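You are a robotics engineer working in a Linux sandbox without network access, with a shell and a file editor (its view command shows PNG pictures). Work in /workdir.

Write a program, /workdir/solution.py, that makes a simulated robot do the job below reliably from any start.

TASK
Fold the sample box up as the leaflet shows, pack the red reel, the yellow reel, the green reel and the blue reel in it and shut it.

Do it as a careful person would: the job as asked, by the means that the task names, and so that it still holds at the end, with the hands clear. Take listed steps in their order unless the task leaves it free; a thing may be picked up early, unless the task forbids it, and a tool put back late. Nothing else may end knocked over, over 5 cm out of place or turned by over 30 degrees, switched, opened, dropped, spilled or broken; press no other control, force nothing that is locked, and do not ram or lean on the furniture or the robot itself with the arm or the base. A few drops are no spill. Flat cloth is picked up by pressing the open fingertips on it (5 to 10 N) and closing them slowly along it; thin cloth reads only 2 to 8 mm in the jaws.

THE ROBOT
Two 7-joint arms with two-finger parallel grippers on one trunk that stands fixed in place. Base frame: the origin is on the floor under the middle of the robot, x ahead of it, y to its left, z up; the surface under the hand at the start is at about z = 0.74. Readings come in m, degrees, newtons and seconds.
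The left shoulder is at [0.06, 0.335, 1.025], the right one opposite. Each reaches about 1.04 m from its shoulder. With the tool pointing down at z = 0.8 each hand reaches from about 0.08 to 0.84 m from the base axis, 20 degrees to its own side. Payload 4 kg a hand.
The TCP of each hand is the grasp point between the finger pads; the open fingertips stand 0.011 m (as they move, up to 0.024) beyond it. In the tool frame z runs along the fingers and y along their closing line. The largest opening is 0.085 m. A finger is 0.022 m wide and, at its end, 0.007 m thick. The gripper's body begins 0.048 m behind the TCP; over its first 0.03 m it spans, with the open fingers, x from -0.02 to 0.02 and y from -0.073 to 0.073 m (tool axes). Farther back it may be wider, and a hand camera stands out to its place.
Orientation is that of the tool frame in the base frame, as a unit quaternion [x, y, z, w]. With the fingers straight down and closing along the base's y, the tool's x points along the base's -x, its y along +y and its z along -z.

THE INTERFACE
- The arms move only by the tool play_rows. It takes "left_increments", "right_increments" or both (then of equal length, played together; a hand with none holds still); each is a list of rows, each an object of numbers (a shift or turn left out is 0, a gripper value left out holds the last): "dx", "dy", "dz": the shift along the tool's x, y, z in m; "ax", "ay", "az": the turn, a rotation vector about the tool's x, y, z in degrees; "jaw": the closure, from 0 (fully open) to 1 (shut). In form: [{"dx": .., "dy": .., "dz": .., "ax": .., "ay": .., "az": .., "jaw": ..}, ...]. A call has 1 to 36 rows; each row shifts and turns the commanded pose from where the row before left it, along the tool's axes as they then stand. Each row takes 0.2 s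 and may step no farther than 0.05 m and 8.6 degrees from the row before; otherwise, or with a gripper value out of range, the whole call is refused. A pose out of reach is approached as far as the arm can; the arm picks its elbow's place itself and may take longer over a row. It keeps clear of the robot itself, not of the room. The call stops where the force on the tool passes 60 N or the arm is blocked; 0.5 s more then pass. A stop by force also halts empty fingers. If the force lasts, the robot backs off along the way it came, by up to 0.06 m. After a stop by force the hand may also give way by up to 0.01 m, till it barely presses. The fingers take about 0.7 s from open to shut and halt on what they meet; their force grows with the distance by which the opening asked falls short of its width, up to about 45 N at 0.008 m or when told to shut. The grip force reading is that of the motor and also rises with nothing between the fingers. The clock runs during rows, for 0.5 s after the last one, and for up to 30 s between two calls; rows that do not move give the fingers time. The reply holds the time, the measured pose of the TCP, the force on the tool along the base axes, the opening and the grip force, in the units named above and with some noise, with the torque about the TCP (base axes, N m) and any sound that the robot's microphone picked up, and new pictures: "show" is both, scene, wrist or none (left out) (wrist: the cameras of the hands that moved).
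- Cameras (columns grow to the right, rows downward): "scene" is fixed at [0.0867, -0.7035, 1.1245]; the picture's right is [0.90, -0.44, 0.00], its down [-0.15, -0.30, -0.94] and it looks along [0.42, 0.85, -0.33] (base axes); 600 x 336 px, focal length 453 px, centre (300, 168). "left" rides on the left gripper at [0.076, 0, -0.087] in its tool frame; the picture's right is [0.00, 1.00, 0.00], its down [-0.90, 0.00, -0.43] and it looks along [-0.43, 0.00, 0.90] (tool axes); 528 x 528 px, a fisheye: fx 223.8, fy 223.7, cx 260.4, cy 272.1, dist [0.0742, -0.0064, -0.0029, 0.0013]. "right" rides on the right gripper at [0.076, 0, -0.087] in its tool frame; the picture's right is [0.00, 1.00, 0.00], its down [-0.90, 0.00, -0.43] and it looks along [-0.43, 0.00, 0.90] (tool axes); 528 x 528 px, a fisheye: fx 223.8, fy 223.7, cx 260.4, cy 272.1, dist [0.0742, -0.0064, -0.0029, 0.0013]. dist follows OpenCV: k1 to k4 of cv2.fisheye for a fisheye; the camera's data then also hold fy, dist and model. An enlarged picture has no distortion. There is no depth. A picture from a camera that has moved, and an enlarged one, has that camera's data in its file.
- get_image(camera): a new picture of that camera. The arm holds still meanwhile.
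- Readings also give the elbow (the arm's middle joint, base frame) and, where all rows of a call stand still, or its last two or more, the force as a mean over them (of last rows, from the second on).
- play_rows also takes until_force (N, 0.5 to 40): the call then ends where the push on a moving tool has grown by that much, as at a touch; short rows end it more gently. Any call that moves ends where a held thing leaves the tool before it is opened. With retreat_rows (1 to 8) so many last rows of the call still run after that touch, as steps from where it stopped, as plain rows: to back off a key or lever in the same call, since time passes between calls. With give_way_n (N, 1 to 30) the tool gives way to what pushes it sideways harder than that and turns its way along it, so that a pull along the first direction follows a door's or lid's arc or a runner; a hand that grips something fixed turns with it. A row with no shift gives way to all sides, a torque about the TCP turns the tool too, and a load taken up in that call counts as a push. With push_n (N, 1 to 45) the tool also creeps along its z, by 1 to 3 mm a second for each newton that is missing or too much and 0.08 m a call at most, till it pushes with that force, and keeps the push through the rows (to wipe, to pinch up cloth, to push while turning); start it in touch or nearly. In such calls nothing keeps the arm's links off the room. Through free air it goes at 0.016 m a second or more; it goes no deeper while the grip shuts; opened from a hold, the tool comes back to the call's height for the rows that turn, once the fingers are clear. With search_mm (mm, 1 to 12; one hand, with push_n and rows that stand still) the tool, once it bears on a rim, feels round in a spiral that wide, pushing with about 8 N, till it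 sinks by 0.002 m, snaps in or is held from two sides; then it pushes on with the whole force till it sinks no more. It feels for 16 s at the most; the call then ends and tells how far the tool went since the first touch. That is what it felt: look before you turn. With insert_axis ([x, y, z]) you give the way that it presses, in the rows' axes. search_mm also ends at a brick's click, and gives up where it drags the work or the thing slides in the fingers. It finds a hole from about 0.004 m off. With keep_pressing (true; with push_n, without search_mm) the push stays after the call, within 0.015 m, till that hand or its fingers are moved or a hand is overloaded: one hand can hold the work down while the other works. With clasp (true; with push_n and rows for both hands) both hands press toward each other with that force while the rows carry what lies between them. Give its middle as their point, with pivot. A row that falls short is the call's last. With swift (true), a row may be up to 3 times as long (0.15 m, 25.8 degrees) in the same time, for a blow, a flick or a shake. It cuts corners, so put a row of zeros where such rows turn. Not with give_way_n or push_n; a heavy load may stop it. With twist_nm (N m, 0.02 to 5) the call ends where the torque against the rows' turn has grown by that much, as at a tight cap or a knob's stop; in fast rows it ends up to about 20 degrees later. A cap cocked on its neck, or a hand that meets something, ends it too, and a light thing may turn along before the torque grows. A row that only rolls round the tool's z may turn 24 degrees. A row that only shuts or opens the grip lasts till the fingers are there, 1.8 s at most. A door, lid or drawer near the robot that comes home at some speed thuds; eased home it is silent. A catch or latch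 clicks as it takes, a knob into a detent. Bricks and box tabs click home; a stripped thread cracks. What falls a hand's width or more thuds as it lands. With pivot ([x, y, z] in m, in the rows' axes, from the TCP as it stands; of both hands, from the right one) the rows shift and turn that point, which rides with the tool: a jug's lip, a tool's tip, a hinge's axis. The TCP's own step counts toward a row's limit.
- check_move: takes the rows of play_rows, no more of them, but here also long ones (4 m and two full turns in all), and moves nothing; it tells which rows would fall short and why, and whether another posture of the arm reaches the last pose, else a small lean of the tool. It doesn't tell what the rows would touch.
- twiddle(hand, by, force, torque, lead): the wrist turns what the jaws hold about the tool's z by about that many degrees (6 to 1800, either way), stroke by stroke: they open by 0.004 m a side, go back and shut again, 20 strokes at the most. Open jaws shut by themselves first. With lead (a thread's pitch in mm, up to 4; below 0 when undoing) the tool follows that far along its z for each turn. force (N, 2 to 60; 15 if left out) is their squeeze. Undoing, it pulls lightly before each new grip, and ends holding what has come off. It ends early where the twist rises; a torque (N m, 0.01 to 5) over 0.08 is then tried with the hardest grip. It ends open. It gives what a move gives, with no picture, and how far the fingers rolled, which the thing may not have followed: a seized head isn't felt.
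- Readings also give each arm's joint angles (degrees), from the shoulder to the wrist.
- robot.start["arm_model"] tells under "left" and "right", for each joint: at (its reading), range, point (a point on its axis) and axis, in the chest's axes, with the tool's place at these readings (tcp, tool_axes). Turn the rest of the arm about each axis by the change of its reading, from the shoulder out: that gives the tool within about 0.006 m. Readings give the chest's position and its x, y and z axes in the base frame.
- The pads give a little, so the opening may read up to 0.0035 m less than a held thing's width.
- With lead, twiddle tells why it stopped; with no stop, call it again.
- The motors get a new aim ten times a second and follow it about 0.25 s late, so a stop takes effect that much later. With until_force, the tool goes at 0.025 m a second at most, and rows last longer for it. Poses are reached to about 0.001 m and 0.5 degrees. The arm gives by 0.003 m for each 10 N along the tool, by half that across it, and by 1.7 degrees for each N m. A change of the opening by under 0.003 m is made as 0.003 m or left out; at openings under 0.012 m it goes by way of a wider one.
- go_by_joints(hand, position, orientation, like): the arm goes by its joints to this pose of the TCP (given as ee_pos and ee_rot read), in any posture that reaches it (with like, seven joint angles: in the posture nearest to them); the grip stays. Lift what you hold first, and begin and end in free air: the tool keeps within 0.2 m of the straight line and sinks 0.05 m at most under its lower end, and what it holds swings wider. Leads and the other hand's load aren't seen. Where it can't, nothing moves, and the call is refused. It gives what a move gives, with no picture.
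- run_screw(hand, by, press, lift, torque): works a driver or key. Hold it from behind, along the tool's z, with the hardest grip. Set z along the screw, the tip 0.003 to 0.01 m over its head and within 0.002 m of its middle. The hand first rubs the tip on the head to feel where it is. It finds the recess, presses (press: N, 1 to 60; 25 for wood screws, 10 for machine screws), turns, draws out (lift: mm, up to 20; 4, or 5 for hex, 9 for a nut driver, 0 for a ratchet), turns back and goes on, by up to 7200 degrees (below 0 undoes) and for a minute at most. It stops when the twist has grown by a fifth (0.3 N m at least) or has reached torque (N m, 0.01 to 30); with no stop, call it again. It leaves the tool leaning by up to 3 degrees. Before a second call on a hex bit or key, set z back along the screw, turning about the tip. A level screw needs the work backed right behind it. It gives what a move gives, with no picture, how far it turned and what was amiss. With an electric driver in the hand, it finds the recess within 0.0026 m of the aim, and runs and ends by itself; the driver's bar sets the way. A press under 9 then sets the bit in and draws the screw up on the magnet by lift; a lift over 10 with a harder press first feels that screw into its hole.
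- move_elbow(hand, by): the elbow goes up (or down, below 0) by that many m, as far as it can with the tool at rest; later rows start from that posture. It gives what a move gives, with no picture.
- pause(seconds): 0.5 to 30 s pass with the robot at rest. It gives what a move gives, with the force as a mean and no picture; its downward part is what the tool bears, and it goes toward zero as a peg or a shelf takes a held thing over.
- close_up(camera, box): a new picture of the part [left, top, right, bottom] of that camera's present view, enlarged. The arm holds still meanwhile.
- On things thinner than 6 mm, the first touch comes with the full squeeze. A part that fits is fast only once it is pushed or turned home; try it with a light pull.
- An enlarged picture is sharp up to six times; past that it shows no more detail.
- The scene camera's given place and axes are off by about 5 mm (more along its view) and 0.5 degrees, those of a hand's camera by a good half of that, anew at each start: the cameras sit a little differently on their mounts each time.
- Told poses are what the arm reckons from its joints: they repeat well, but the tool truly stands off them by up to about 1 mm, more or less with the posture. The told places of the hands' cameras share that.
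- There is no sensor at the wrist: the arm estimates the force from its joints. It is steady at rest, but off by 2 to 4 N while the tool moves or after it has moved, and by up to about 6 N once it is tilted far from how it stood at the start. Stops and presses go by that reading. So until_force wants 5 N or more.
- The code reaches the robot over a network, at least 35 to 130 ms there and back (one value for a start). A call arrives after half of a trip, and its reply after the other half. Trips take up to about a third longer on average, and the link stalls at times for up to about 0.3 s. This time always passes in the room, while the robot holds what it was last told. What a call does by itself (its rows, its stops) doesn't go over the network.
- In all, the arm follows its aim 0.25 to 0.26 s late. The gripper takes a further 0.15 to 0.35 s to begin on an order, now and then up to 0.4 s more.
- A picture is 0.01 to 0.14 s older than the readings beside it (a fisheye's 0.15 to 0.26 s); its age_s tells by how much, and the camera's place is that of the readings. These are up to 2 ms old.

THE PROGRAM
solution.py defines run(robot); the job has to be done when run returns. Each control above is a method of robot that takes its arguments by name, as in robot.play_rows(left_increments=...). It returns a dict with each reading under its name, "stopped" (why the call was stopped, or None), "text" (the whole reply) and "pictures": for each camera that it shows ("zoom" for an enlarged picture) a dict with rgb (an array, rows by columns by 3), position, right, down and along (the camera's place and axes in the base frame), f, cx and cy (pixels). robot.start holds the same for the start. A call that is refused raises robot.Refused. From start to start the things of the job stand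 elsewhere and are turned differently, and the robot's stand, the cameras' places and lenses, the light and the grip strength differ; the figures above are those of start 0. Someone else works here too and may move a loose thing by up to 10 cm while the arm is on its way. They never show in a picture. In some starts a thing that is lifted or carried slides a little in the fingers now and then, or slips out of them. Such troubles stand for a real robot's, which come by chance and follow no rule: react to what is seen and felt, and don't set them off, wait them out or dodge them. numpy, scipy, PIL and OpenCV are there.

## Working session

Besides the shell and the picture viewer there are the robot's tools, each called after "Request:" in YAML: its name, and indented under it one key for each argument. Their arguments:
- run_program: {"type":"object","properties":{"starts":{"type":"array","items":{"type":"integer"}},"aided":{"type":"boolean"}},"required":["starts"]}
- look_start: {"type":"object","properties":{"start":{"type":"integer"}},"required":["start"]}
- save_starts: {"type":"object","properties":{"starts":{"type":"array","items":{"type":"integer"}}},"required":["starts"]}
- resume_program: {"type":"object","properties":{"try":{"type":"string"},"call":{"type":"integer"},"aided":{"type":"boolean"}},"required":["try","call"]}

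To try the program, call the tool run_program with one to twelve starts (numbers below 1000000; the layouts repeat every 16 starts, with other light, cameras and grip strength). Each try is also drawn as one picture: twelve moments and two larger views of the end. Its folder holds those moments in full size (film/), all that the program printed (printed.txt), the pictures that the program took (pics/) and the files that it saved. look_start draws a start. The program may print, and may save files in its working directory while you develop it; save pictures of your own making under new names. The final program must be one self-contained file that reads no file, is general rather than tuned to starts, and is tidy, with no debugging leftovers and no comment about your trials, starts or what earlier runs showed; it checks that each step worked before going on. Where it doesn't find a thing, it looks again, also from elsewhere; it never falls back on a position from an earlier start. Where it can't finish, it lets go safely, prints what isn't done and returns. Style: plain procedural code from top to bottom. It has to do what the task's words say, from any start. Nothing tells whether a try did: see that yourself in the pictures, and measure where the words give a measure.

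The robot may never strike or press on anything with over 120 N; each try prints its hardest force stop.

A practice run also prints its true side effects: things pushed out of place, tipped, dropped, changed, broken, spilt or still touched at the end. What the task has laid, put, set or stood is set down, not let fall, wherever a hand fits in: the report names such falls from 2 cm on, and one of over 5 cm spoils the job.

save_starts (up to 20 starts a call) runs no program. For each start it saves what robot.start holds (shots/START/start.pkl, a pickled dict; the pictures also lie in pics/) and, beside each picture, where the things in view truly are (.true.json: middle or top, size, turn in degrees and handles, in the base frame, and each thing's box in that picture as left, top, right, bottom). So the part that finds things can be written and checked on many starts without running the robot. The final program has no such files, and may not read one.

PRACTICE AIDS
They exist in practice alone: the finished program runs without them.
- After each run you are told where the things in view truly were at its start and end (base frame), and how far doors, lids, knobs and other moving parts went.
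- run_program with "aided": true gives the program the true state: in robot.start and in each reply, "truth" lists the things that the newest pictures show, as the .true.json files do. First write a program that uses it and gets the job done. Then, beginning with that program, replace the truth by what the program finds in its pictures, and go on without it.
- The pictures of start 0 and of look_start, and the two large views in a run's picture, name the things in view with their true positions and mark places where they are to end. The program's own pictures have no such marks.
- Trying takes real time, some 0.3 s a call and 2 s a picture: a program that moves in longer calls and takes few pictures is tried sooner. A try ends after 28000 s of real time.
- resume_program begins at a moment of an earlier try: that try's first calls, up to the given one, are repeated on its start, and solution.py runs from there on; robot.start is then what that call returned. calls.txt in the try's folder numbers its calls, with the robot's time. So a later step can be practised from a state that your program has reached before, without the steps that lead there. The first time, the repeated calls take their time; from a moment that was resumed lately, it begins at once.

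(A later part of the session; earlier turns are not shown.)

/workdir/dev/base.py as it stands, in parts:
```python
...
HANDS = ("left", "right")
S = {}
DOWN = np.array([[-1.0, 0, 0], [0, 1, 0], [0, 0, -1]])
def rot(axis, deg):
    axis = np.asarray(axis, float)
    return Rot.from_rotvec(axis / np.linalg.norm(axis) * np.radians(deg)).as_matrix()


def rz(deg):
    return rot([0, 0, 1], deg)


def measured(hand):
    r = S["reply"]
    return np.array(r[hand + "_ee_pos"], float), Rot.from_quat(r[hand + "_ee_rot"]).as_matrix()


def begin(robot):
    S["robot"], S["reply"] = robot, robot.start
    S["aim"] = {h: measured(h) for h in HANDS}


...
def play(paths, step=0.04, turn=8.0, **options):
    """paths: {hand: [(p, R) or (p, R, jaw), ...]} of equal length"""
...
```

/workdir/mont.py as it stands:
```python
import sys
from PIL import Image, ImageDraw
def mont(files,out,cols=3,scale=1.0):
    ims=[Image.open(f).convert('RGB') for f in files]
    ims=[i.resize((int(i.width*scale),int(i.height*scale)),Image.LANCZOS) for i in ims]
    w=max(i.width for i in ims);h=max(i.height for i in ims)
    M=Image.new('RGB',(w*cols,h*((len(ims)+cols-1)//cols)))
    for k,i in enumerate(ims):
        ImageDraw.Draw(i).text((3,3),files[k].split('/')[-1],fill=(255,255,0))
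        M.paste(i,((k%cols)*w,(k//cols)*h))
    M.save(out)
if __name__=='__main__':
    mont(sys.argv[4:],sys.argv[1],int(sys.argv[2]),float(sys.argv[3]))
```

Request:
run_program:
  starts: [7]
  aided: true

```text
start 7: the program ran to its end; ended at 6 s after 14 calls; force stops 0; side effects: none; picture: runs/003_start7/film.png
truly, at the start (base frame, m): sample box middle [0.371, 0.014, 0.741], turned -8.0 degrees; red reel middle [0.618, 0.178, 0.751], turned 93.0 degrees; sample box inside top [0.372, 0.016, 0.743], turned -8.0 degrees; yellow reel middle [0.621, 0.096, 0.751], turned -72.0 degrees; green reel middle [0.604, -0.005, 0.751], turned 173.0 degrees; blue reel middle [0.554, -0.167, 0.751], turned -87.0 degrees; sample box right lid wing middle [0.502, 0.227, 0.741], turned to 0.0 degrees (shut 90.0, open 0.0); sample box right back ear middle [0.497, 0.113, 0.741], turned to 0.0 degrees (shut 90.0, open 0.0); sample box lid middle [0.402, 0.238, 0.741], turned to 0.0 degrees (shut 90.0, open 0.0); sample box back wall middle [0.387, 0.129, 0.741], turned to -0.0 degrees (shut 90.0, open 0.0); sample box lid flap middle [0.417, 0.343, 0.741], turned to 0.0 degrees (shut 90.0, open 0.0); sample box right side middle [0.481, -0.001, 0.741], turned to 0.0 degrees (shut 90.0, open 0.0); sample box left lid wing middle [0.303, 0.255, 0.741], turned to 0.0 degrees (shut 90.0, open 0.0); sample box left back ear middle [0.278, 0.143, 0.741], turned to 0.0 degrees (shut 90.0, open 0.0); sample box right front ear middle [0.465, -0.118, 0.741], turned to -0.0 degrees (shut 90.0, open 0.0); alcohol bottle middle [0.325, -0.345, 0.783], turned -90.0 degrees
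truly, at the end (base frame, m): sample box middle [0.371, 0.014, 0.741], turned -8.0 degrees; red reel middle [0.618, 0.178, 0.751], turned 93.0 degrees; sample box inside top [0.372, 0.016, 0.743], turned -8.0 degrees; yellow reel middle [0.621, 0.096, 0.751], turned -72.0 degrees; green reel middle [0.604, -0.005, 0.751], turned 173.0 degrees; blue reel middle [0.554, -0.167, 0.751], turned -87.0 degrees; sample box right front ear middle [0.465, -0.118, 0.741], turned to -0.0 degrees (shut 90.0, open 0.0); sample box right back ear middle [0.497, 0.113, 0.741], turned to 0.0 degrees (shut 90.0, open 0.0); sample box right lid wing middle [0.502, 0.227, 0.741], turned to 0.0 degrees (shut 90.0, open 0.0); sample box right side middle [0.481, -0.001, 0.741], turned to 0.0 degrees (shut 90.0, open 0.0); sample box lid middle [0.402, 0.238, 0.741], turned to 0.0 degrees (shut 90.0, open 0.0); sample box back wall middle [0.387, 0.129, 0.741], turned to -0.0 degrees (shut 90.0, open 0.0); sample box front wall middle [0.355, -0.101, 0.741], turned to -0.0 degrees (shut 90.0, open 0.0); sample box wall top middle [0.352, -0.128, 0.741], turned to -0.0 degrees (shut 90.0, open 0.0); sample box inner wall middle [0.348, -0.155, 0.741], turned to 0.0 degrees (shut 90.0, open 0.0); sample box lid flap middle [0.417, 0.343, 0.741], turned to 0.0 degrees (shut 90.0, open 0.0)
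truly, parts that move: sample box right lid wing turns from 90 (shut) to 0 (open) degrees: 0 at the start, 0 to 0 on the way, 0 at the end; sample box right back ear turns from 90 (shut) to 0 (open) degrees: 0 at the start, 0 to 0 on the way, 0 at the end; sample box lid turns from 90 (shut) to 0 (open) degrees: 0 at the start, 0 to 0 on the way, 0 at the end; sample box back wall turns from 90 (shut) to 0 (open) degrees: -0 at the start, -0 to -0 on the way, -0 at the end; sample box lid flap turns from 90 (shut) to 0 (open) degrees: 0 at the start, 0 to 0 on the way, 0 at the end; sample box right side turns from 90 (shut) to 0 (open) degrees: 0 at the start, 0 to 0 on the way, 0 at the end; sample box left lid wing turns from 90 (shut) to 0 (open) degrees: 0 at the start, 0 to 0 on the way, 0 at the end; sample box left back ear turns from 90 (shut) to 0 (open) degrees: 0 at the start, 0 to 0 on the way, 0 at the end
t: 1.6
left_ee_pos: [0.4998, 0.1696, 0.9292]
left_ee_rot: [-0.001, 1.0, 0.001, -0.001]
left_force: [0.1, 1.7, 2.6]
left_moment: [-0.3, 0.01, 0.06]
left_gripper_width: 0.0851
left_finger_force: 0.0
left_joint angles: [-6.1, 34.4, -41.6, 91.2, 24.7, 64.0, 138.4]
left_elbow: [0.292, 0.3622, 1.375]
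right_ee_pos: [0.4798, -0.1196, 0.9296]
right_ee_rot: [0.0, 1.0, -0.001, 0.0]
right_force: [-0.4, -1.1, 0.3]
right_moment: [0.18, -0.12, 0.16]
right_gripper_width: 0.0851
right_finger_force: 0.0
right_joint angles: [-6.4, 40.0, -56.2, 90.6, 35.1, 68.7, 123.1]
right_elbow: [0.324, -0.3681, 1.3512]
left joints allow a turn about the tool's z of: [70.0, -360.0]
right joints allow a turn about the tool's z of: [360.0, -80.0]
chest position: [-0.0001, -0.0, 1.0251]
chest axes: [[1.0, 0.0, 0.0], [0.0, 1.0, 0.0], [0.0, 0.0, 1.0]]
dict_keys(['stopped', 'text', 't', 'left_ee_pos', 'left_ee_rot', 'left_force', 'left_moment', 'left_gripper_width', 'left_finger_force', 'left_joint angles', 'left_elbow', 'right_ee_pos', 'right_ee_rot', 'right_force', 'right_moment', 'right_gripper_width', 'right_finger_force', 'right_joint angles', 'right_elbow', "left joints allow a turn about the tool's z of", "right joints allow a turn about the tool's z of", 'chest position', 'chest axes', 'truth', 'pictures'])
t: 5.8
left_ee_pos: [0.5002, 0.1699, 0.9298]
left_ee_rot: [-0.001, 1.0, 0.0, 0.0]
left_force: [-0.2, 2.1, 2.6]
left_moment: [-0.35, -0.03, 0.07]
left_gripper_width: 0.0
left_finger_force: 33.8
left_joint angles: [-6.2, 34.3, -41.6, 91.3, 24.7, 64.0, 138.4]
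left_elbow: [0.291, 0.3619, 1.3751]
right_ee_pos: [0.4795, -0.1201, 0.9292]
right_ee_rot: [-0.665, 0.747, -0.001, 0.001]
right_force: [-0.6, -1.6, 1.3]
right_moment: [0.19, -0.01, 0.27]
right_gripper_width: 0.0
right_finger_force: 35.1
right_joint angles: [-7.1, 82.1, -117.9, 90.9, 80.8, 117.5, 175.3]
right_elbow: [0.4712, -0.3959, 1.0878]
right hand out of reach, approached as far as the arm can: row 12 (row 12: joint 6, 7 at its end (1 is at the shoulder); short by 0.001 m and 7.0 degrees)
left joints allow a turn about the tool's z of: [70.0, -360.0]
right joints allow a turn about the tool's z of: [360.0, 0.0]
chest position: [-0.0001, -0.0, 1.0251]
chest axes: [[1.0, 0.0, 0.0], [0.0, 1.0, 0.0], [0.0, 0.0, 1.0]]
```

```bash
cd /workdir; ls runs/003_start7/pics/*.png | tr '\n' ' '; cat > dev/ortho.py <<'E'
import json,numpy as np,cv2
from PIL import Image
def load(f):
    c=json.load(open(f.replace('.png','.json'))); c['rgb']=np.array(Image.open(f).convert('RGB')); return c
def project(c,P):
    d=np.asarray(P)-np.array(c['position'])
    x,y,z=d@np.array(c['right']),d@np.array(c['down']),d@np.array(c['along'])
    if c.get('model')=='fisheye':
        r=np.hypot(x,y)+1e-12; th=np.arctan2(r,z); k=c['dist']
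        td=th*(1+k[0]*th**2+k[1]*th**4+k[2]*th**6+k[3]*th**8)
        return np.stack([c['cx']+c['f']*td*x/r,c['cy']+c['fy']*td*y/r],-1)
    return np.stack([c['cx']+c['f']*x/z,c['cy']+c['f']*y/z],-1)
E
cat > t3.py <<'E'
import sys; sys.path.insert(0,'dev')
from ortho import *
import glob
c0=np.array([0.371,0.014,0.743]); y=np.radians(-7.9)
U=np.array([np.cos(y),np.sin(y),0]);V=np.array([-np.sin(y),np.cos(y),0])
k=3000
vs=np.arange(-0.215,0.37,1/k); us=np.arange(-0.15,0.15,1/k)
P=c0+us[:,None,None]*U+vs[None,:,None]*V
out=np.zeros(P.shape,np.uint8); best=np.full(P.shape[:2],1e9)
fs=sorted(glob.glob('runs/003_start7/pics/*zoom.png'))[:8]
for f in fs:
    c=load(f); q=project(c,P).astype(np.float32)
    h,w=c['rgb'].shape[:2]
    ok=(q[...,0]>1)&(q[...,0]<w-2)&(q[...,1]>1)&(q[...,1]<h-2)
    d=np.linalg.norm(P-np.array(c['position']),axis=-1)
    m=ok&(d<best); best[m]=d[m]
    out[m]=cv2.remap(c['rgb'],q[...,0]-.0,q[...,1]-.0,cv2.INTER_LINEAR)[m]
out=np.clip(out*1.5,0,255).astype(np.uint8)
for v in range(-200,371,20):
    x=int((v/1000+0.215)*k); cv2.line(out,(x,0),(x,12),(255,255,0),1); cv2.putText(out,str(v),(x-12,24),0,0.4,(255,255,0))
for u in range(-140,141,20):
    x=int((u/1000+0.15)*k); cv2.line(out,(0,x),(12,x),(255,255,0),1); cv2.putText(out,str(u),(14,x+4),0,0.4,(255,255,0))
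Image.fromarray(out).save('pics/ortho.png')
E
python3 t3.py;  python3 mont.py pics/a.png 2 1.3 $(ls runs/003_start7/pics/*zoom*.png | tail -4)
```

```text
runs/003_start7/pics/000_left.png runs/003_start7/pics/000_right.png runs/003_start7/pics/000_scene.png runs/003_start7/pics/001_left.png runs/003_start7/pics/001_right.png runs/003_start7/pics/001_scene.png runs/003_start7/pics/002_zoom.png runs/003_start7/pics/003_zoom.png runs/003_start7/pics/004_zoom.png runs/003_start7/pics/005_zoom.png runs/003_start7/pics/006_zoom.png runs/003_start7/pics/007_zoom.png runs/003_start7/pics/008_zoom.png runs/003_start7/pics/009_zoom.png runs/003_start7/pics/010_zoom.png runs/003_start7/pics/011_zoom.png runs/003_start7/pics/012_left.png runs/003_start7/pics/012_right.png runs/003_start7/pics/012_scene.png runs/003_start7/pics/013_zoom.png runs/003_start7/pics/014_zoom.png 
```

View /workdir/pics/ortho.png

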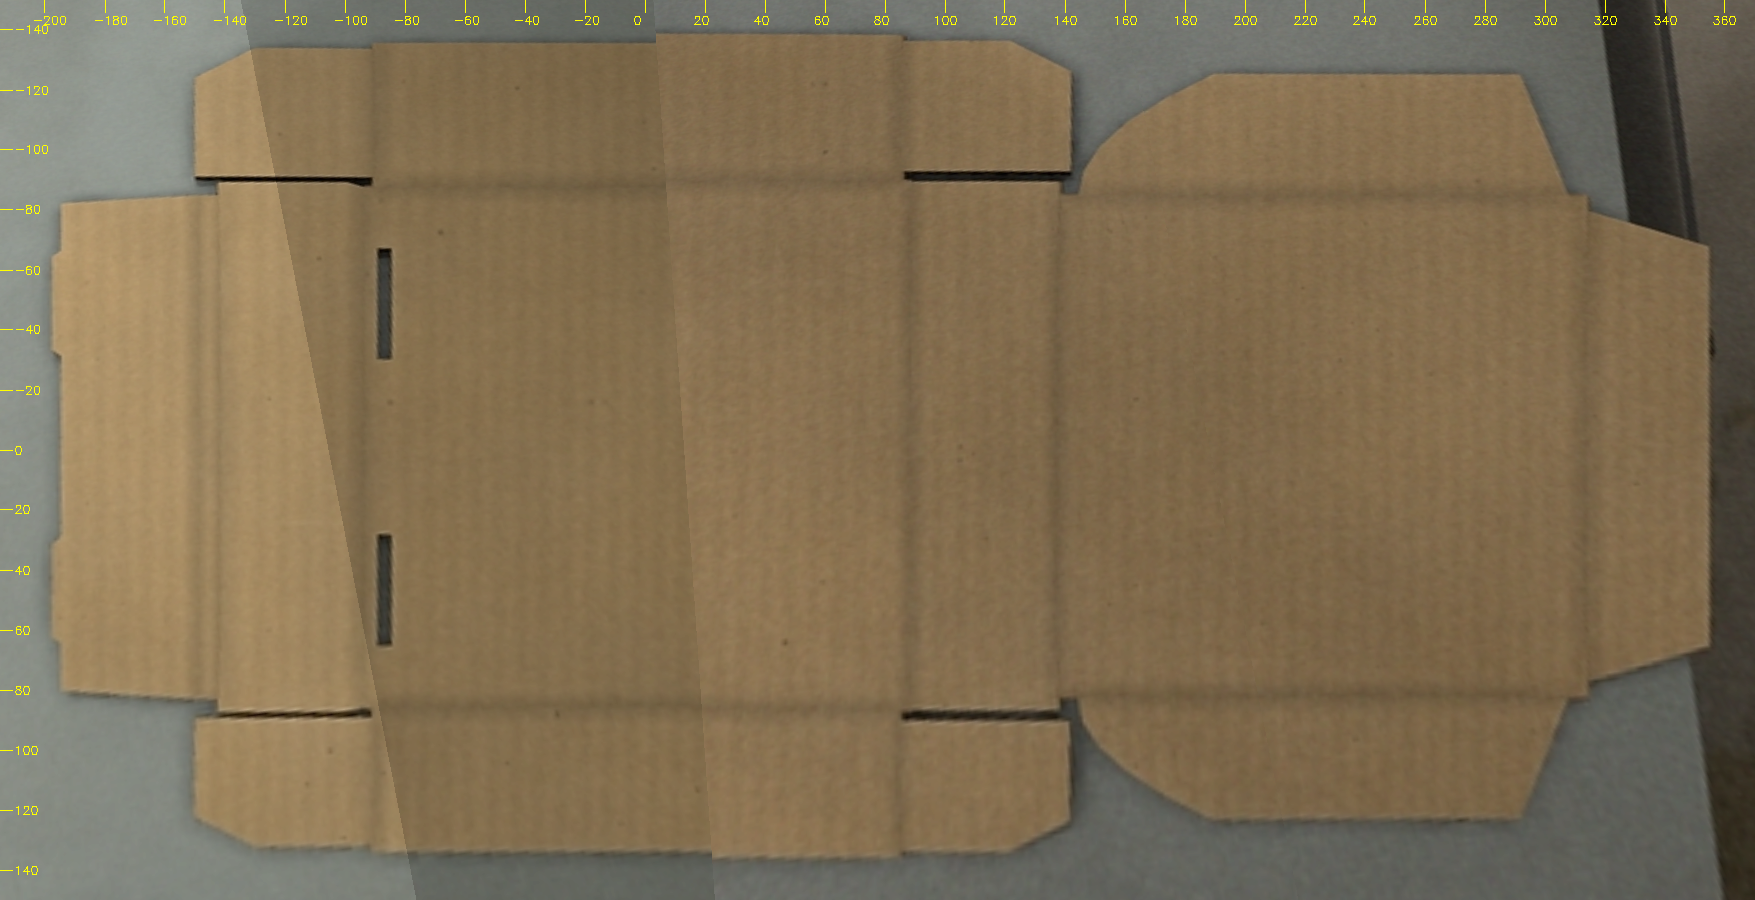

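View /workdir/pics/a.png

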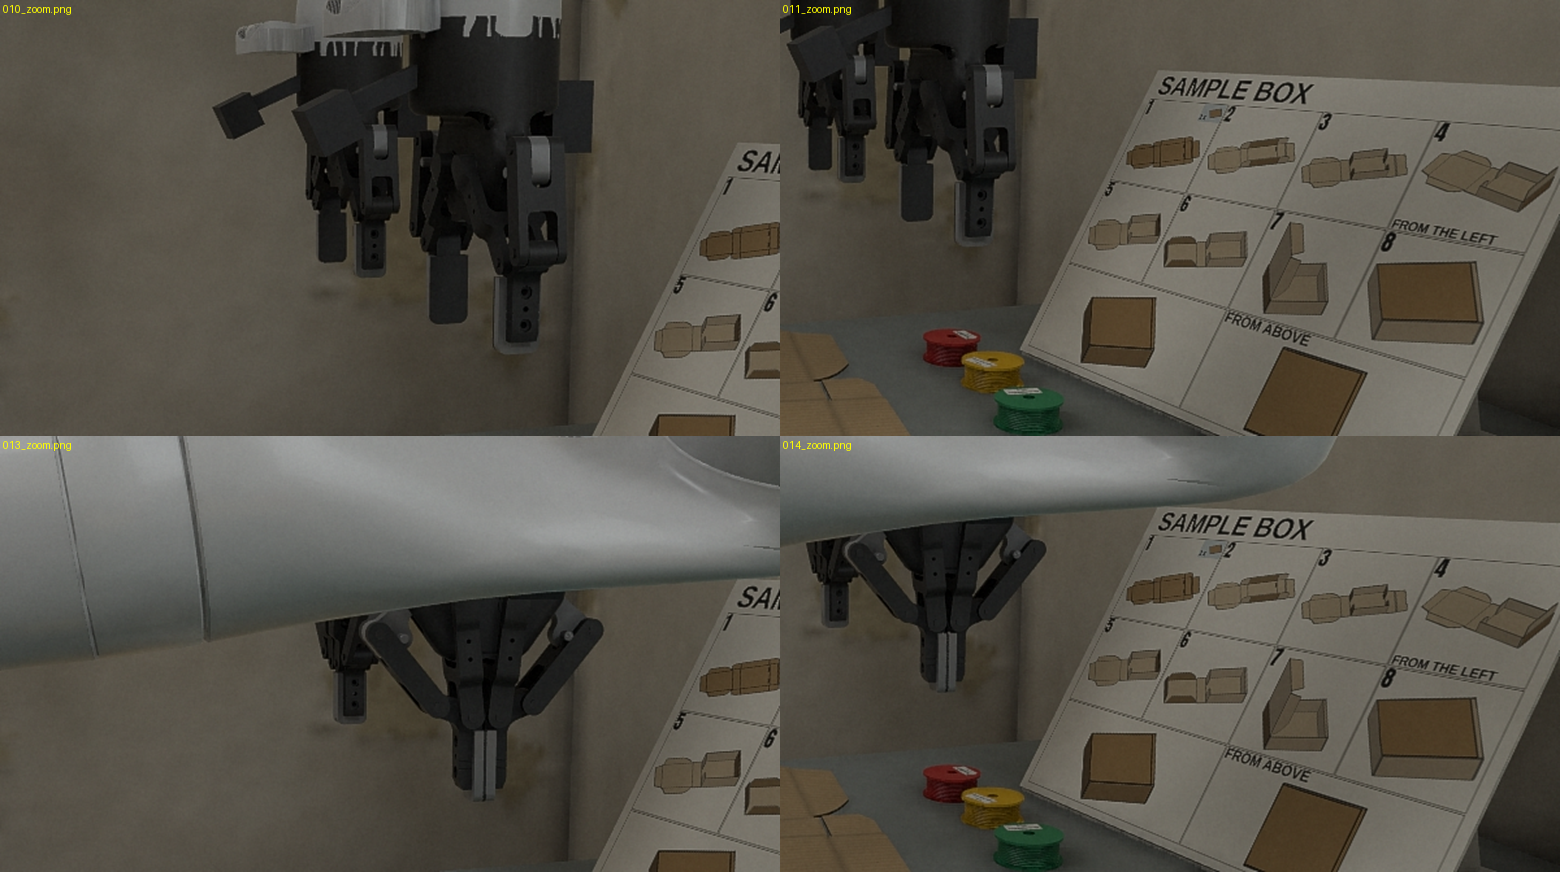

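```bash
cd /workdir; cat > dev/dbg.py <<'E'


SHORT={'right side':'RS','left side':'LS','right front ear':'RFE','left front ear':'LFE','right back ear':'RBE','left back ear':'LBE','front wall':'FW','wall top':'WT','inner wall':'IW','back wall':'BW','lid':'LID','lid flap':'LF','right lid wing':'RW','left lid wing':'LW'}
def angles(r=None):
    r=r or S['reply']
    T={t['name']:t for t in r.get('truth',[])}
    s=' '.join('%s=%.0f'%(v,T['sample box '+k]['now']) for k,v in SHORT.items() if 'sample box '+k in T)
    if 'sample box' in T: s+=' box %s y%s t%s'%(T['sample box']['centre'],T['sample box']['yaw'],T['sample box']['tilt'])
    return s
def say(tag,hands=HANDS):
    r=S['reply']; s=tag+' t%.0f'%r['t']
    for h in hands:
        p=measured(h)[0]; B=S.get('box',(np.zeros(3),np.eye(3)))
        s+=' %s%s F%s'%(h[0].upper(),np.round(B[1].T@(p-B[0])*1000,1).tolist(),np.round(B[1].T@np.array(r[h+'_force']),1).tolist())
    extra=[l for l in r['text'].split('\n') if not l.startswith(('t:','left_','right_','chest','left joints','right joints'))]
    print(s,angles(),r['stopped'] or '',extra or '')
E
cat > dev/e2.py <<'E'

def at(u,v,z):
    return S['box'][0]+S['box'][1]@np.array([u,v,z])/1000
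def tool(yaw=0,lean=0,toward=0):
    """lean: the wrist leans by that many degrees toward the box direction 'toward'"""
    return S['box'][1]@rot(rz(toward)@np.array([0,1.,0]),lean)@rz(yaw)@DOWN
def tip(u,v,z,R,jaw=1):
    return (at(u,v,z)-R[:,2]*0.024,R,jaw)
def run(robot):
    begin(robot)
    S['box']=(np.array([0.371,0.014,0.74]),rz(-7.9))
    RL=tool(0,25,90); RR=tool(0)
    play({'left':[tip(0,70,120,RL),tip(0,70,20,RL)],'right':[tip(160,-50,150,RR),tip(160,-50,20,RR)]})
    say('above')
    play({'right':[tip(160,-50,-10,RR)]},until_force=5,step=0.003); say('table',['right'])
    play({'right':[tip(160,-50,10,RR)]}); say('up',['right'])
    play({'left':[tip(0,70,-10,RL)]},until_force=10,step=0.003); say('hold',['left'])
    robot.pause(seconds=1)
    play({'right':[tip(150,-50,0.8,RR)]}); say('low')
    play({'right':[tip(130,-50,0.8,RR)]},until_force=5,step=0.002,show='both'); say('edge')
    p=S['box'][1].T@(measured('right')[0]-S['box'][0])*1000
    rad=p[0]-11-86.5-0.3
    for a0,a1 in ((0,10),(10,30),(30,50)):
        path=[tip(86.5+11+rad*np.cos(np.radians(a))-a*0.03,-50,0.8+rad*np.sin(np.radians(a))*0.9,RR) for a in np.linspace(a0,a1,6)[1:]]
        play({'right':path},show='both'); say('arc%d'%a1)
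E
cat dev/base.py dev/dbg.py dev/e2.py > solution.py
```

```text
(no output)
```

Request:
run_program:
  starts: [7]
  aided: true

```text
start 7: the program ran to its end; ended at 18 s after 10 calls; force stops 0; side effects: sample box is still touched; picture: runs/004_start7/film.png
truly, at the start (base frame, m): sample box middle [0.371, 0.014, 0.741], turned -8.0 degrees; red reel middle [0.618, 0.178, 0.751], turned 93.0 degrees; sample box inside top [0.372, 0.016, 0.743], turned -8.0 degrees; yellow reel middle [0.621, 0.096, 0.751], turned -72.0 degrees; green reel middle [0.604, -0.005, 0.751], turned 173.0 degrees; blue reel middle [0.554, -0.167, 0.751], turned -87.0 degrees; sample box right lid wing middle [0.502, 0.227, 0.741], turned to 0.0 degrees (shut 90.0, open 0.0); sample box right back ear middle [0.497, 0.113, 0.741], turned to 0.0 degrees (shut 90.0, open 0.0); sample box lid middle [0.402, 0.238, 0.741], turned to 0.0 degrees (shut 90.0, open 0.0); sample box back wall middle [0.387, 0.129, 0.741], turned to -0.0 degrees (shut 90.0, open 0.0); sample box lid flap middle [0.417, 0.343, 0.741], turned to 0.0 degrees (shut 90.0, open 0.0); sample box right side middle [0.481, -0.001, 0.741], turned to 0.0 degrees (shut 90.0, open 0.0); sample box left lid wing middle [0.303, 0.255, 0.741], turned to 0.0 degrees (shut 90.0, open 0.0); sample box left back ear middle [0.278, 0.143, 0.741], turned to 0.0 degrees (shut 90.0, open 0.0); sample box right front ear middle [0.465, -0.118, 0.741], turned to -0.0 degrees (shut 90.0, open 0.0); alcohol bottle middle [0.325, -0.345, 0.783], turned -90.0 degrees
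truly, at the end (base frame, m): sample box middle [0.359, 0.019, 0.741], turned -12.0 degrees; red reel middle [0.618, 0.178, 0.751], turned 93.0 degrees; sample box inside top [0.359, 0.02, 0.743], turned -12.0 degrees; yellow reel middle [0.621, 0.096, 0.751], turned -72.0 degrees; green reel middle [0.604, -0.005, 0.751], turned 173.0 degrees; blue reel middle [0.554, -0.167, 0.751], turned -87.0 degrees; sample box back wall middle [0.383, 0.132, 0.741], turned to 0.0 degrees (shut 90.0, open 0.0); sample box right side middle [0.467, -0.004, 0.742], turned to 0.0 degrees (shut 90.0, open 0.0); sample box right front ear middle [0.443, -0.119, 0.742], turned to 0.0 degrees (shut 90.0, open 0.0); sample box right back ear middle [0.491, 0.108, 0.742], turned to 0.0 degrees (shut 90.0, open 0.0); sample box left back ear middle [0.275, 0.155, 0.742], turned to 0.0 degrees (shut 90.0, open 0.0); sample box left side middle [0.251, 0.042, 0.742], turned to 0.0 degrees (shut 90.0, open 0.0); sample box lid middle [0.407, 0.24, 0.741], turned to -0.0 degrees (shut 90.0, open 0.0); sample box front wall middle [0.335, -0.094, 0.742], turned to 0.0 degrees (shut 90.0, open 0.0); sample box wall top middle [0.329, -0.121, 0.742], turned to -0.0 degrees (shut 90.0, open 0.0); sample box right lid wing middle [0.506, 0.222, 0.742], turned to 0.0 degrees (shut 90.0, open 0.0)
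truly, parts that move: sample box right lid wing turns from 90 (shut) to 0 (open) degrees: 0 at the start, 0 to 0 on the way, 0 at the end; sample box right back ear turns from 90 (shut) to 0 (open) degrees: 0 at the start, 0 to 0 on the way, 0 at the end; sample box lid turns from 90 (shut) to 0 (open) degrees: 0 at the start, 0 to 0 on the way, -0 at the end; sample box back wall turns from 90 (shut) to 0 (open) degrees: -0 at the start, -0 to -0 on the way, 0 at the end; sample box lid flap turns from 90 (shut) to 0 (open) degrees: 0 at the start, 0 to 0 on the way, 0 at the end; sample box right side turns from 90 (shut) to 0 (open) degrees: 0 at the start, 0 to 0 on the way, 0 at the end; sample box left lid wing turns from 90 (shut) to 0 (open) degrees: 0 at the start, 0 to 0 on the way, -0 at the end; sample box left back ear turns from 90 (shut) to 0 (open) degrees: 0 at the start, 0 to 0 on the way, 0 at the end
above t3 L[0.3, 80.4, 41.4] F[-0.7, -0.1, 1.9] R[159.7, -50.3, 43.9] F[-0.2, -0.4, 1.5] RS=0 LS=0 RFE=-0 RBE=0 LBE=0 FW=-0 BW=-0 LID=0 RW=0 LW=0 box [0.371, 0.014, 0.741] y-8.0 t0  
table t5 R[159.3, -50.0, 23.9] F[-0.5, -0.8, 2.7] RS=0 LS=0 RFE=-0 RBE=0 LBE=0 FW=-0 BW=-0 LID=0 RW=0 LW=0 box [0.371, 0.014, 0.741] y-8.0 t0 stopped in row 9 (right hand): the force on the tool changed by as much as was asked; the commanded pose now lies on the row's line, as far along as the tool got ["stopped in row 9 (right hand): the force on the tool changed by as much as was asked; the commanded pose now lies on the row's line, as far along as the tool got"]
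up t6 R[161.0, -50.6, 33.6] F[-0.6, -0.5, 1.4] RS=0 LS=0 RFE=-0 RBE=0 LBE=0 FW=-0 BW=-0 LID=0 RW=0 LW=0 box [0.371, 0.014, 0.741] y-8.0 t0  
hold t8 L[-0.0, 80.9, 25.9] F[-0.7, 1.7, 5.3] RS=0 LS=0 RFE=-0 RBE=0 LBE=0 FW=-0 BW=0 LID=-0 RW=0 LW=0 box [0.371, 0.014, 0.741] y-8.0 t0 stopped in row 8 (left hand): the force on the tool changed by as much as was asked; the commanded pose now lies on the row's line, as far along as the tool got ["stopped in row 8 (left hand): the force on the tool changed by as much as was asked; the commanded pose now lies on the row's line, as far along as the tool got"]
low t11 L[-0.0, 80.9, 25.9] F[-0.9, 1.0, 5.1] R[150.5, -50.1, 24.7] F[-0.7, -0.5, 0.2] RS=0 LS=0 RFE=-0 RBE=0 LBE=0 FW=-0 WT=-0 BW=0 LID=-0 RW=-0 box [0.371, 0.014, 0.741] y-8.0 t0  
edge t13 L[0.2, 81.3, 26.1] F[-0.8, 1.2, 3.9] R[129.9, -50.2, 24.6] F[1.1, -2.8, -0.4] RS=0 LS=0 RFE=0 RBE=0 LBE=0 FW=0 WT=-0 BW=0 LID=-0 RW=0 box [0.359, 0.019, 0.741] y-12.0 t0  
arc10 t15 L[0.2, 81.1, 25.9] F[-0.1, 1.6, 3.9] R[129.6, -50.4, 29.5] F[0.6, -1.5, 0.0] RS=0 LS=0 RFE=0 RBE=0 LBE=0 FW=0 WT=-0 BW=0 LID=-0 RW=0 box [0.359, 0.019, 0.741] y-12.0 t0  
arc30 t16 L[0.2, 81.1, 25.9] F[0.3, 1.6, 3.7] R[125.4, -49.8, 39.1] F[0.2, -1.5, 0.2] RS=0 LS=0 RFE=0 RBE=0 LBE=0 FW=0 WT=-0 BW=0 LID=-0 RW=0 box [0.359, 0.019, 0.741] y-12.0 t0  
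arc50 t18 L[0.2, 81.1, 25.9] F[0.1, 1.4, 3.9] R[116.8, -50.1, 46.6] F[-0.1, -0.7, -0.3] RS=0 LS=0 RFE=0 RBE=0 LBE=0 FW=0 WT=-0 BW=0 LID=-0 RW=0 box [0.359, 0.019, 0.741] y-12.0 t0
```

View /workdir/runs/004_start7/film.png

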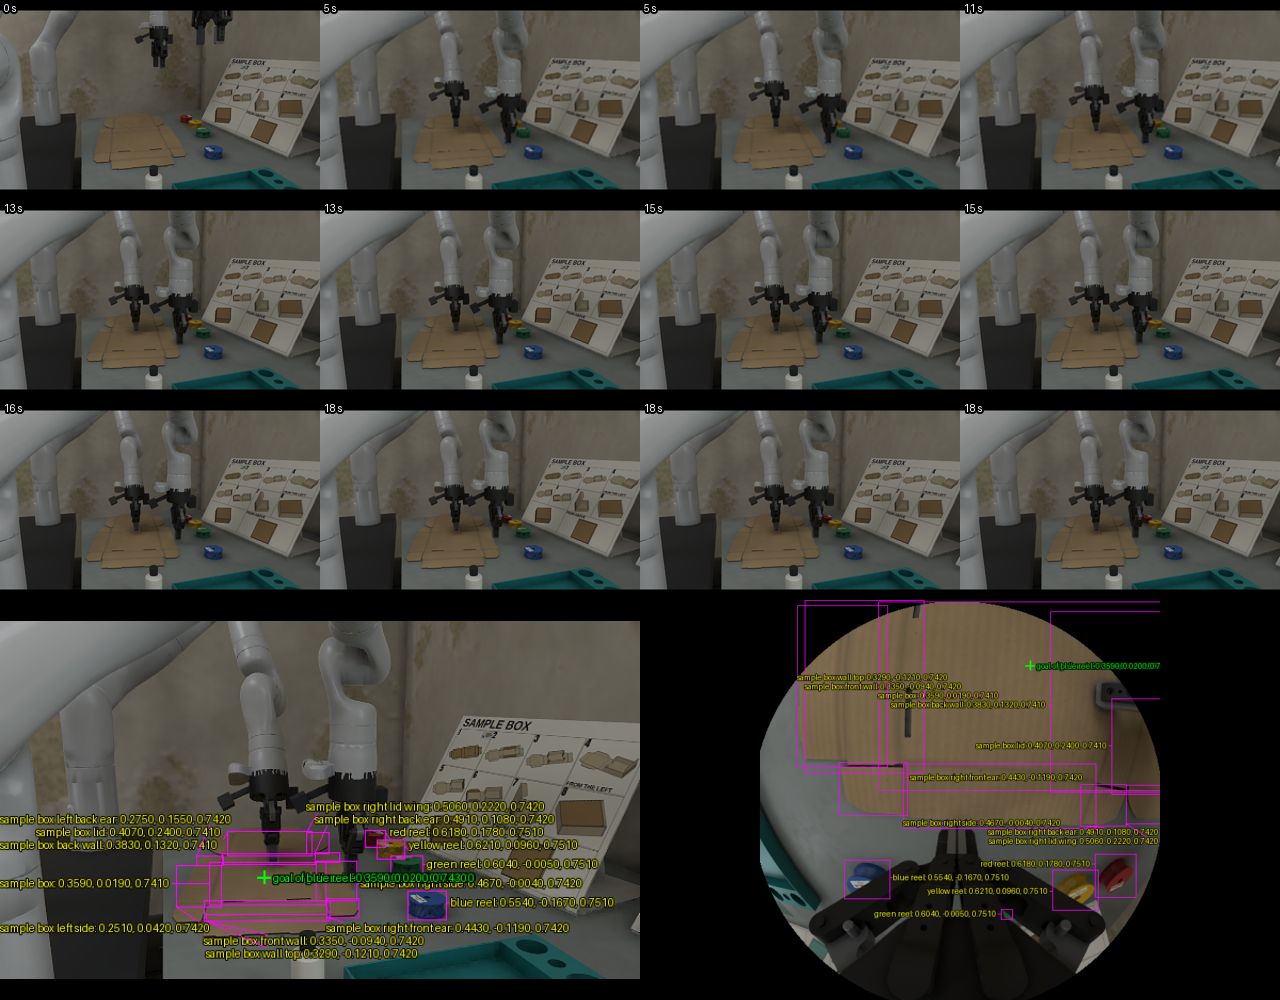

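```bash
cd /workdir; python3 -c "
from PIL import Image
print(Image.open('runs/004_start7/film.png').size); import glob
for f in sorted(glob.glob('runs/004_start7/film/*'))[:2]: print(f,Image.open(f).size)"
```

```text
(1280, 1000)
runs/004_start7/film/00_0s.png (640, 400)
runs/004_start7/film/01_5s.png (640, 400)
```

```bash
cd /workdir; python3 - <<'E'
s=open('dev/dbg.py').read()
s=s.replace("    print(s,angles(),r['stopped'] or '',extra or '')","    log(s,angles(),[e[:110] for e in extra] or '')")
s=s.replace("def say(","def log(*a):\n    with open('log.txt','a') as f: print(*a,file=f)\ndef say(")
open('dev/dbg.py','w').write(s)
E
cat > dev/geo.py <<'E'

def at(u,v,z):
    return S['box'][0]+S['box'][1]@np.array([u,v,z])/1000
def tool(yaw=0,lean=0,toward=0):
    """lean: the wrist leans by that many degrees toward the box direction 'toward'"""
    return S['box'][1]@rot(rz(toward)@np.array([0,1.,0]),lean)@rz(yaw)@DOWN
def tip(u,v,z,R,jaw=1):
    return (at(u,v,z)-R[:,2]*(0.024 if jaw>0.5 else 0.011),R,jaw)
def press(hand,n):
    r=S['reply']=S['robot'].play_rows(**{hand+'_increments':[{}]*5},push_n=n,keep_pressing=True)
    S['aim'][hand]=measured(hand)
def loc(hand):
    return S['box'][1].T@(measured(hand)[0]-S['box'][0])*1000
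E
cat > dev/e2.py <<'E'

def run(robot):
    begin(robot)
    S['box']=(np.array([0.371,0.014,0.74]),rz(-7.9))
    RL=tool(90,20,90); RR=tool(0)
    play({'left':[tip(0,70,120,RL,0),tip(0,70,10,RL,0)],'right':[tip(160,-20,150,RR),tip(160,-20,20,RR)]})
    say('above')
    play({'left':[tip(0,70,-10,RL,0)]},until_force=8,step=0.003); say('hold',['left'])
    press('left',25); say('hold',['left'])
    play({'right':[tip(150,-20,0.8,RR)]}); say('low')
    play({'right':[tip(140,-20,0.8,RR)]},until_force=6,step=0.001); say('edge')
    p=loc('right')
    rad=p[0]-11-86.5-0.6
    for a0,a1 in ((0,10),(10,30),(30,50)):
        path=[tip(86.5+11+rad*np.cos(np.radians(a))+1.5*np.sin(np.radians(a)),-20,0.8+rad*np.sin(np.radians(a))*0.9,RR) for a in np.linspace(a0,a1,6)[1:]]
        play({'right':path},show='scene'); say('arc%d'%a1)
E
cat dev/base.py dev/dbg.py dev/geo.py dev/e2.py > solution.py
```

```text
(no output)
```

Request:
run_program:
  starts: [7]
  aided: true

```text
start 7: the program ran to its end; ended at 15 s after 8 calls; force stops 0; side effects: sample box is still touched; picture: runs/005_start7/film.png
truly, at the start (base frame, m): sample box middle [0.371, 0.014, 0.741], turned -8.0 degrees; red reel middle [0.618, 0.178, 0.751], turned 93.0 degrees; sample box inside top [0.372, 0.016, 0.743], turned -8.0 degrees; yellow reel middle [0.621, 0.096, 0.751], turned -72.0 degrees; green reel middle [0.604, -0.005, 0.751], turned 173.0 degrees; blue reel middle [0.554, -0.167, 0.751], turned -87.0 degrees; sample box right lid wing middle [0.502, 0.227, 0.741], turned to 0.0 degrees (shut 90.0, open 0.0); sample box right back ear middle [0.497, 0.113, 0.741], turned to 0.0 degrees (shut 90.0, open 0.0); sample box lid middle [0.402, 0.238, 0.741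], turned to 0.0 degrees (shut 90.0, open 0.0); sample box back wall middle [0.387, 0.129, 0.741], turned to -0.0 degrees (shut 90.0, open 0.0); sample box lid flap middle [0.417, 0.343, 0.741], turned to 0.0 degrees (shut 90.0, open 0.0); sample box right side middle [0.481, -0.001, 0.741], turned to 0.0 degrees (shut 90.0, open 0.0); sample box left lid wing middle [0.303, 0.255, 0.741], turned to 0.0 degrees (shut 90.0, open 0.0); sample box left back ear middle [0.278, 0.143, 0.741], turned to 0.0 degrees (shut 90.0, open 0.0); sample box right front ear middle [0.465, -0.118, 0.741], turned to -0.0 degrees (shut 90.0, open 0.0); alcohol bottle middle [0.325, -0.345, 0.783], turned -90.0 degrees
truly, at the end (base frame, m): sample box middle [0.371, 0.013, 0.741], turned -8.0 degrees; red reel middle [0.618, 0.178, 0.751], turned 93.0 degrees; sample box inside top [0.371, 0.014, 0.743], turned -8.0 degrees; yellow reel middle [0.621, 0.096, 0.751], turned -72.0 degrees; green reel middle [0.604, -0.005, 0.751], turned 173.0 degrees; blue reel middle [0.554, -0.167, 0.751], turned -87.0 degrees; sample box back wall middle [0.387, 0.127, 0.742], turned to 0.2 degrees (shut 90.0, open 0.0); sample box right side middle [0.481, -0.003, 0.742], turned to 1.0 degrees (shut 90.0, open 0.0); sample box right front ear middle [0.464, -0.119, 0.742], turned to -0.0 degrees (shut 90.0, open 0.0); sample box left back ear middle [0.278, 0.142, 0.742], turned to 0.1 degrees (shut 90.0, open 0.0); sample box right back ear middle [0.497, 0.111, 0.742], turned to 0.1 degrees (shut 90.0, open 0.0); sample box left side middle [0.262, 0.028, 0.742], turned to 0.1 degrees (shut 90.0, open 0.0); sample box lid middle [0.403, 0.237, 0.742], turned to -0.2 degrees (shut 90.0, open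 0.0); sample box front wall middle [0.355, -0.102, 0.742], turned to -0.0 degrees (shut 90.0, open 0.0); sample box left lid wing middle [0.304, 0.254, 0.742], turned to -0.0 degrees (shut 90.0, open 0.0); sample box right lid wing middle [0.503, 0.226, 0.742], turned to -0.0 degrees (shut 90.0, open 0.0)
truly, parts that move: sample box right lid wing turns from 90 (shut) to 0 (open) degrees: 0 at the start, 0 to 0 on the way, -0 at the end; sample box right back ear turns from 90 (shut) to 0 (open) degrees: 0 at the start, 0 to 0.1 on the way, 0.1 at the end; sample box lid turns from 90 (shut) to 0 (open) degrees: 0 at the start, -0.2 to 0 on the way, -0.2 at the end; sample box back wall turns from 90 (shut) to 0 (open) degrees: -0 at the start, -0 to 0.2 on the way, 0.2 at the end; sample box lid flap turns from 90 (shut) to 0 (open) degrees: 0 at the start, 0 to 0 on the way, 0 at the end; sample box right side turns from 90 (shut) to 0 (open) degrees: 0 at the start, 0 to 1 on the way, 1 at the end; sample box left lid wing turns from 90 (shut) to 0 (open) degrees: 0 at the start, 0 to 0 on the way, -0 at the end; sample box left back ear turns from 90 (shut) to 0 (open) degrees: 0 at the start, 0 to 0.1 on the way, 0.1 at the end
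```

```bash
cd /workdir; cat $(ls -d runs/* | tail -1)/log.txt || find runs -name log.txt
```

```text
above t4 L[-0.4, 74.1, 20.2] F[-0.0, 0.1, 2.8] R[160.5, -19.9, 43.9] F[0.0, -0.3, 1.5] RS=0 LS=0 RFE=-0 RBE=0 LBE=0 FW=-0 BW=-0 LID=0 RW=0 LW=0 box [0.371, 0.014, 0.741] y-8.0 t0 
hold t5 L[-0.4, 74.3, 16.9] F[0.1, 0.6, 3.5] RS=0 LS=0 RFE=-0 RBE=0 LBE=0 FW=-0 BW=0 LID=-0 RW=-0 LW=0 box [0.371, 0.014, 0.741] y-8.0 t0 ['stopped in row 4 (left hand): the force on the tool changed by as much as was asked; the commanded pose now li']
hold t7 L[0.0, 74.0, 16.1] F[-3.4, 7.1, 23.0] RS=0 LS=0 RFE=-0 RBE=0 LBE=0 FW=-0 BW=0 LID=-0 RW=-0 LW=0 box [0.371, 0.013, 0.741] y-8.0 t0 
low t7 L[0.0, 73.9, 16.1] F[-3.6, 6.9, 23.3] R[149.8, -20.2, 25.1] F[-0.3, 0.1, 0.9] RS=0 LS=0 RFE=-0 RBE=0 LBE=0 FW=-0 BW=0 LID=-0 RW=-0 LW=0 box [0.371, 0.013, 0.741] y-8.0 t0 
edge t10 L[-0.1, 73.3, 16.0] F[-3.3, 5.9, 23.2] R[145.6, -20.8, 25.6] F[2.1, 0.4, 0.5] RS=0 LS=0 RFE=-0 RBE=0 LBE=0 FW=-0 BW=0 LID=-0 RW=-0 LW=0 box [0.371, 0.013, 0.741] y-8.0 t0 ['stopped in row 10 (right hand): the force on the tool changed by as much as was asked; the commanded pose now ']
arc10 t12 L[-0.1, 73.2, 16.1] F[-3.3, 5.8, 23.0] R[143.7, -19.8, 32.1] F[0.2, -0.6, -0.3] RS=1 LS=0 RFE=-0 RBE=0 LBE=0 FW=-0 BW=0 LID=-0 RW=-0 LW=-0 box [0.371, 0.013, 0.741] y-8.0 t0 
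arc30 t13 L[-0.1, 73.2, 16.1] F[-3.1, 5.5, 22.8] R[139.1, -20.0, 46.1] F[0.1, -1.1, 0.0] RS=1 LS=0 RFE=-0 RBE=0 LBE=0 FW=-0 BW=0 LID=-0 RW=-0 LW=-0 box [0.371, 0.013, 0.741] y-8.0 t0 
arc50 t15 L[0.1, 73.1, 16.1] F[-3.3, 5.5, 22.8] R[128.6, -19.8, 57.8] F[1.5, -1.7, 1.2] RS=1 LS=0 RFE=-0 RBE=0 LBE=0 FW=-0 BW=0 LID=-0 RW=-0 LW=-0 box [0.371, 0.013, 0.741] y-8.0 t0 
```

```bash
cd /workdir; cat > dev/e2.py <<'E'

def run(robot):
    begin(robot)
    S['box']=(np.array([0.371,0.013,0.74]),rz(-7.9))
    RL=tool(90,20,90); RR=tool(0)
    play({'left':[tip(0,70,120,RL,0),tip(0,70,10,RL,0)],'right':[tip(160,-20,150,RR),tip(160,-20,20,RR)]})
    play({'left':[tip(0,70,-10,RL,0)]},until_force=8,step=0.003)
    press('left',30); say('hold',['left'])
    play({'right':[tip(150,-20,0.,RR)]}); say('low',['right'])
    play({'right':[tip(143.5,-20,0.,RR)]},step=0.001); say('edge',['right'])
    for z in (1,2,4,7,12):
        play({'right':[tip(143.5-z*z/97,-20,z,RR)]},step=0.001,show='scene' if z==12 else 'none'); say('z%d'%z,['right'])
    RR=tool(-90,5,0)
    play({'right':[tip(160,-20,30,tool(0)),tip(100,-40,50,RR,0)]})
    def pad(u,v,z,R):
        return (at(u,v,z)-R[:,2]*0.011-R[:,1]*0.0425,R,0)
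    play({'right':[pad(140,-30,10,RR),pad(140,-30,0.6,RR)]},step=0.01); say('low',['right'])
    play({'right':[pad(132.5,-30,0.6,RR)]},step=0.001); say('edge',['right'])
    for z in (1,2,4,7,12):
        play({'right':[pad(132.5-z*z/97,-30,0.6+z,RR)]},step=0.001,show='both' if z==12 else 'none'); say('z%d'%z,['right'])
E
cat dev/base.py dev/dbg.py dev/geo.py dev/e2.py > solution.py; cat > lg <<'E'
#!/bin/bash
cat $(ls -d /workdir/runs/* | tail -1)/log.txt | sed -E 's/ [A-Z]+=-?0\b//g; s/\[.stopped in row ([0-9]+)[^]]*\]/STOP\1/'
E
chmod +x lg
```

```text
(no output)
```

Request:
run_program:
  starts: [7]
  aided: true

```text
start 7: the program ran to its end; ended at 29 s after 18 calls; force stops 0; side effects: sample box is still touched; picture: runs/006_start7/film.png
truly, at the start (base frame, m): sample box middle [0.371, 0.014, 0.741], turned -8.0 degrees; red reel middle [0.618, 0.178, 0.751], turned 93.0 degrees; sample box inside top [0.372, 0.016, 0.743], turned -8.0 degrees; yellow reel middle [0.621, 0.096, 0.751], turned -72.0 degrees; green reel middle [0.604, -0.005, 0.751], turned 173.0 degrees; blue reel middle [0.554, -0.167, 0.751], turned -87.0 degrees; sample box right lid wing middle [0.502, 0.227, 0.741], turned to 0.0 degrees (shut 90.0, open 0.0); sample box right back ear middle [0.497, 0.113, 0.741], turned to 0.0 degrees (shut 90.0, open 0.0); sample box lid middle [0.402, 0.238, 0.741], turned to 0.0 degrees (shut 90.0, open 0.0); sample box back wall middle [0.387, 0.129, 0.741], turned to -0.0 degrees (shut 90.0, open 0.0); sample box lid flap middle [0.417, 0.343, 0.741], turned to 0.0 degrees (shut 90.0, open 0.0); sample box right side middle [0.481, -0.001, 0.741], turned to 0.0 degrees (shut 90.0, open 0.0); sample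 box left lid wing middle [0.303, 0.255, 0.741], turned to 0.0 degrees (shut 90.0, open 0.0); sample box left back ear middle [0.278, 0.143, 0.741], turned to 0.0 degrees (shut 90.0, open 0.0); sample box right front ear middle [0.465, -0.118, 0.741], turned to -0.0 degrees (shut 90.0, open 0.0); alcohol bottle middle [0.325, -0.345, 0.783], turned -90.0 degrees
truly, at the end (base frame, m): sample box middle [0.371, 0.012, 0.741], turned -8.0 degrees; red reel middle [0.618, 0.178, 0.751], turned 93.0 degrees; sample box inside top [0.371, 0.013, 0.743], turned -8.0 degrees; yellow reel middle [0.621, 0.096, 0.751], turned -72.0 degrees; green reel middle [0.604, -0.005, 0.751], turned 173.0 degrees; blue reel middle [0.554, -0.167, 0.751], turned -87.0 degrees; sample box right side middle [0.481, -0.004, 0.742], turned to 1.1 degrees (shut 90.0, open 0.0); sample box back wall middle [0.388, 0.126, 0.741], turned to 0.2 degrees (shut 90.0, open 0.0); sample box right front ear middle [0.464, -0.12, 0.742], turned to -0.0 degrees (shut 90.0, open 0.0); sample box right back ear middle [0.497, 0.11, 0.742], turned to 0.1 degrees (shut 90.0, open 0.0); sample box left back ear middle [0.278, 0.141, 0.742], turned to 0.1 degrees (shut 90.0, open 0.0); sample box front wall middle [0.354, -0.103, 0.742], turned to -0.0 degrees (shut 90.0, open 0.0); sample box left side middle [0.261, 0.027, 0.742], turned to 0.1 degrees (shut 90.0, open 0.0); sample box wall top middle [0.351, -0.13, 0.742], turned to -0.0 degrees (shut 90.0, open 0.0); sample box lid middle [0.403, 0.236, 0.742], turned to -0.2 degrees (shut 90.0, open 0.0); sample box inner wall middle [0.347, -0.157, 0.742], turned to -0.0 degrees (shut 90.0, open 0.0)
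truly, parts that move: sample box right lid wing turns from 90 (shut) to 0 (open) degrees: 0 at the start, 0 to 0 on the way, -0 at the end; sample box right back ear turns from 90 (shut) to 0 (open) degrees: 0 at the start, 0 to 0.1 on the way, 0.1 at the end; sample box lid turns from 90 (shut) to 0 (open) degrees: 0 at the start, -0.2 to 0 on the way, -0.2 at the end; sample box back wall turns from 90 (shut) to 0 (open) degrees: -0 at the start, -0 to 0.2 on the way, 0.2 at the end; sample box lid flap turns from 90 (shut) to 0 (open) degrees: 0 at the start, 0 to 0 on the way, 0 at the end; sample box right side turns from 90 (shut) to 0 (open) degrees: 0 at the start, 0 to 4.6 on the way, 1.1 at the end; sample box left lid wing turns from 90 (shut) to 0 (open) degrees: 0 at the start, 0 to 0 on the way, 0 at the end; sample box left back ear turns from 90 (shut) to 0 (open) degrees: 0 at the start, 0 to 0.1 on the way, 0.1 at the end
```

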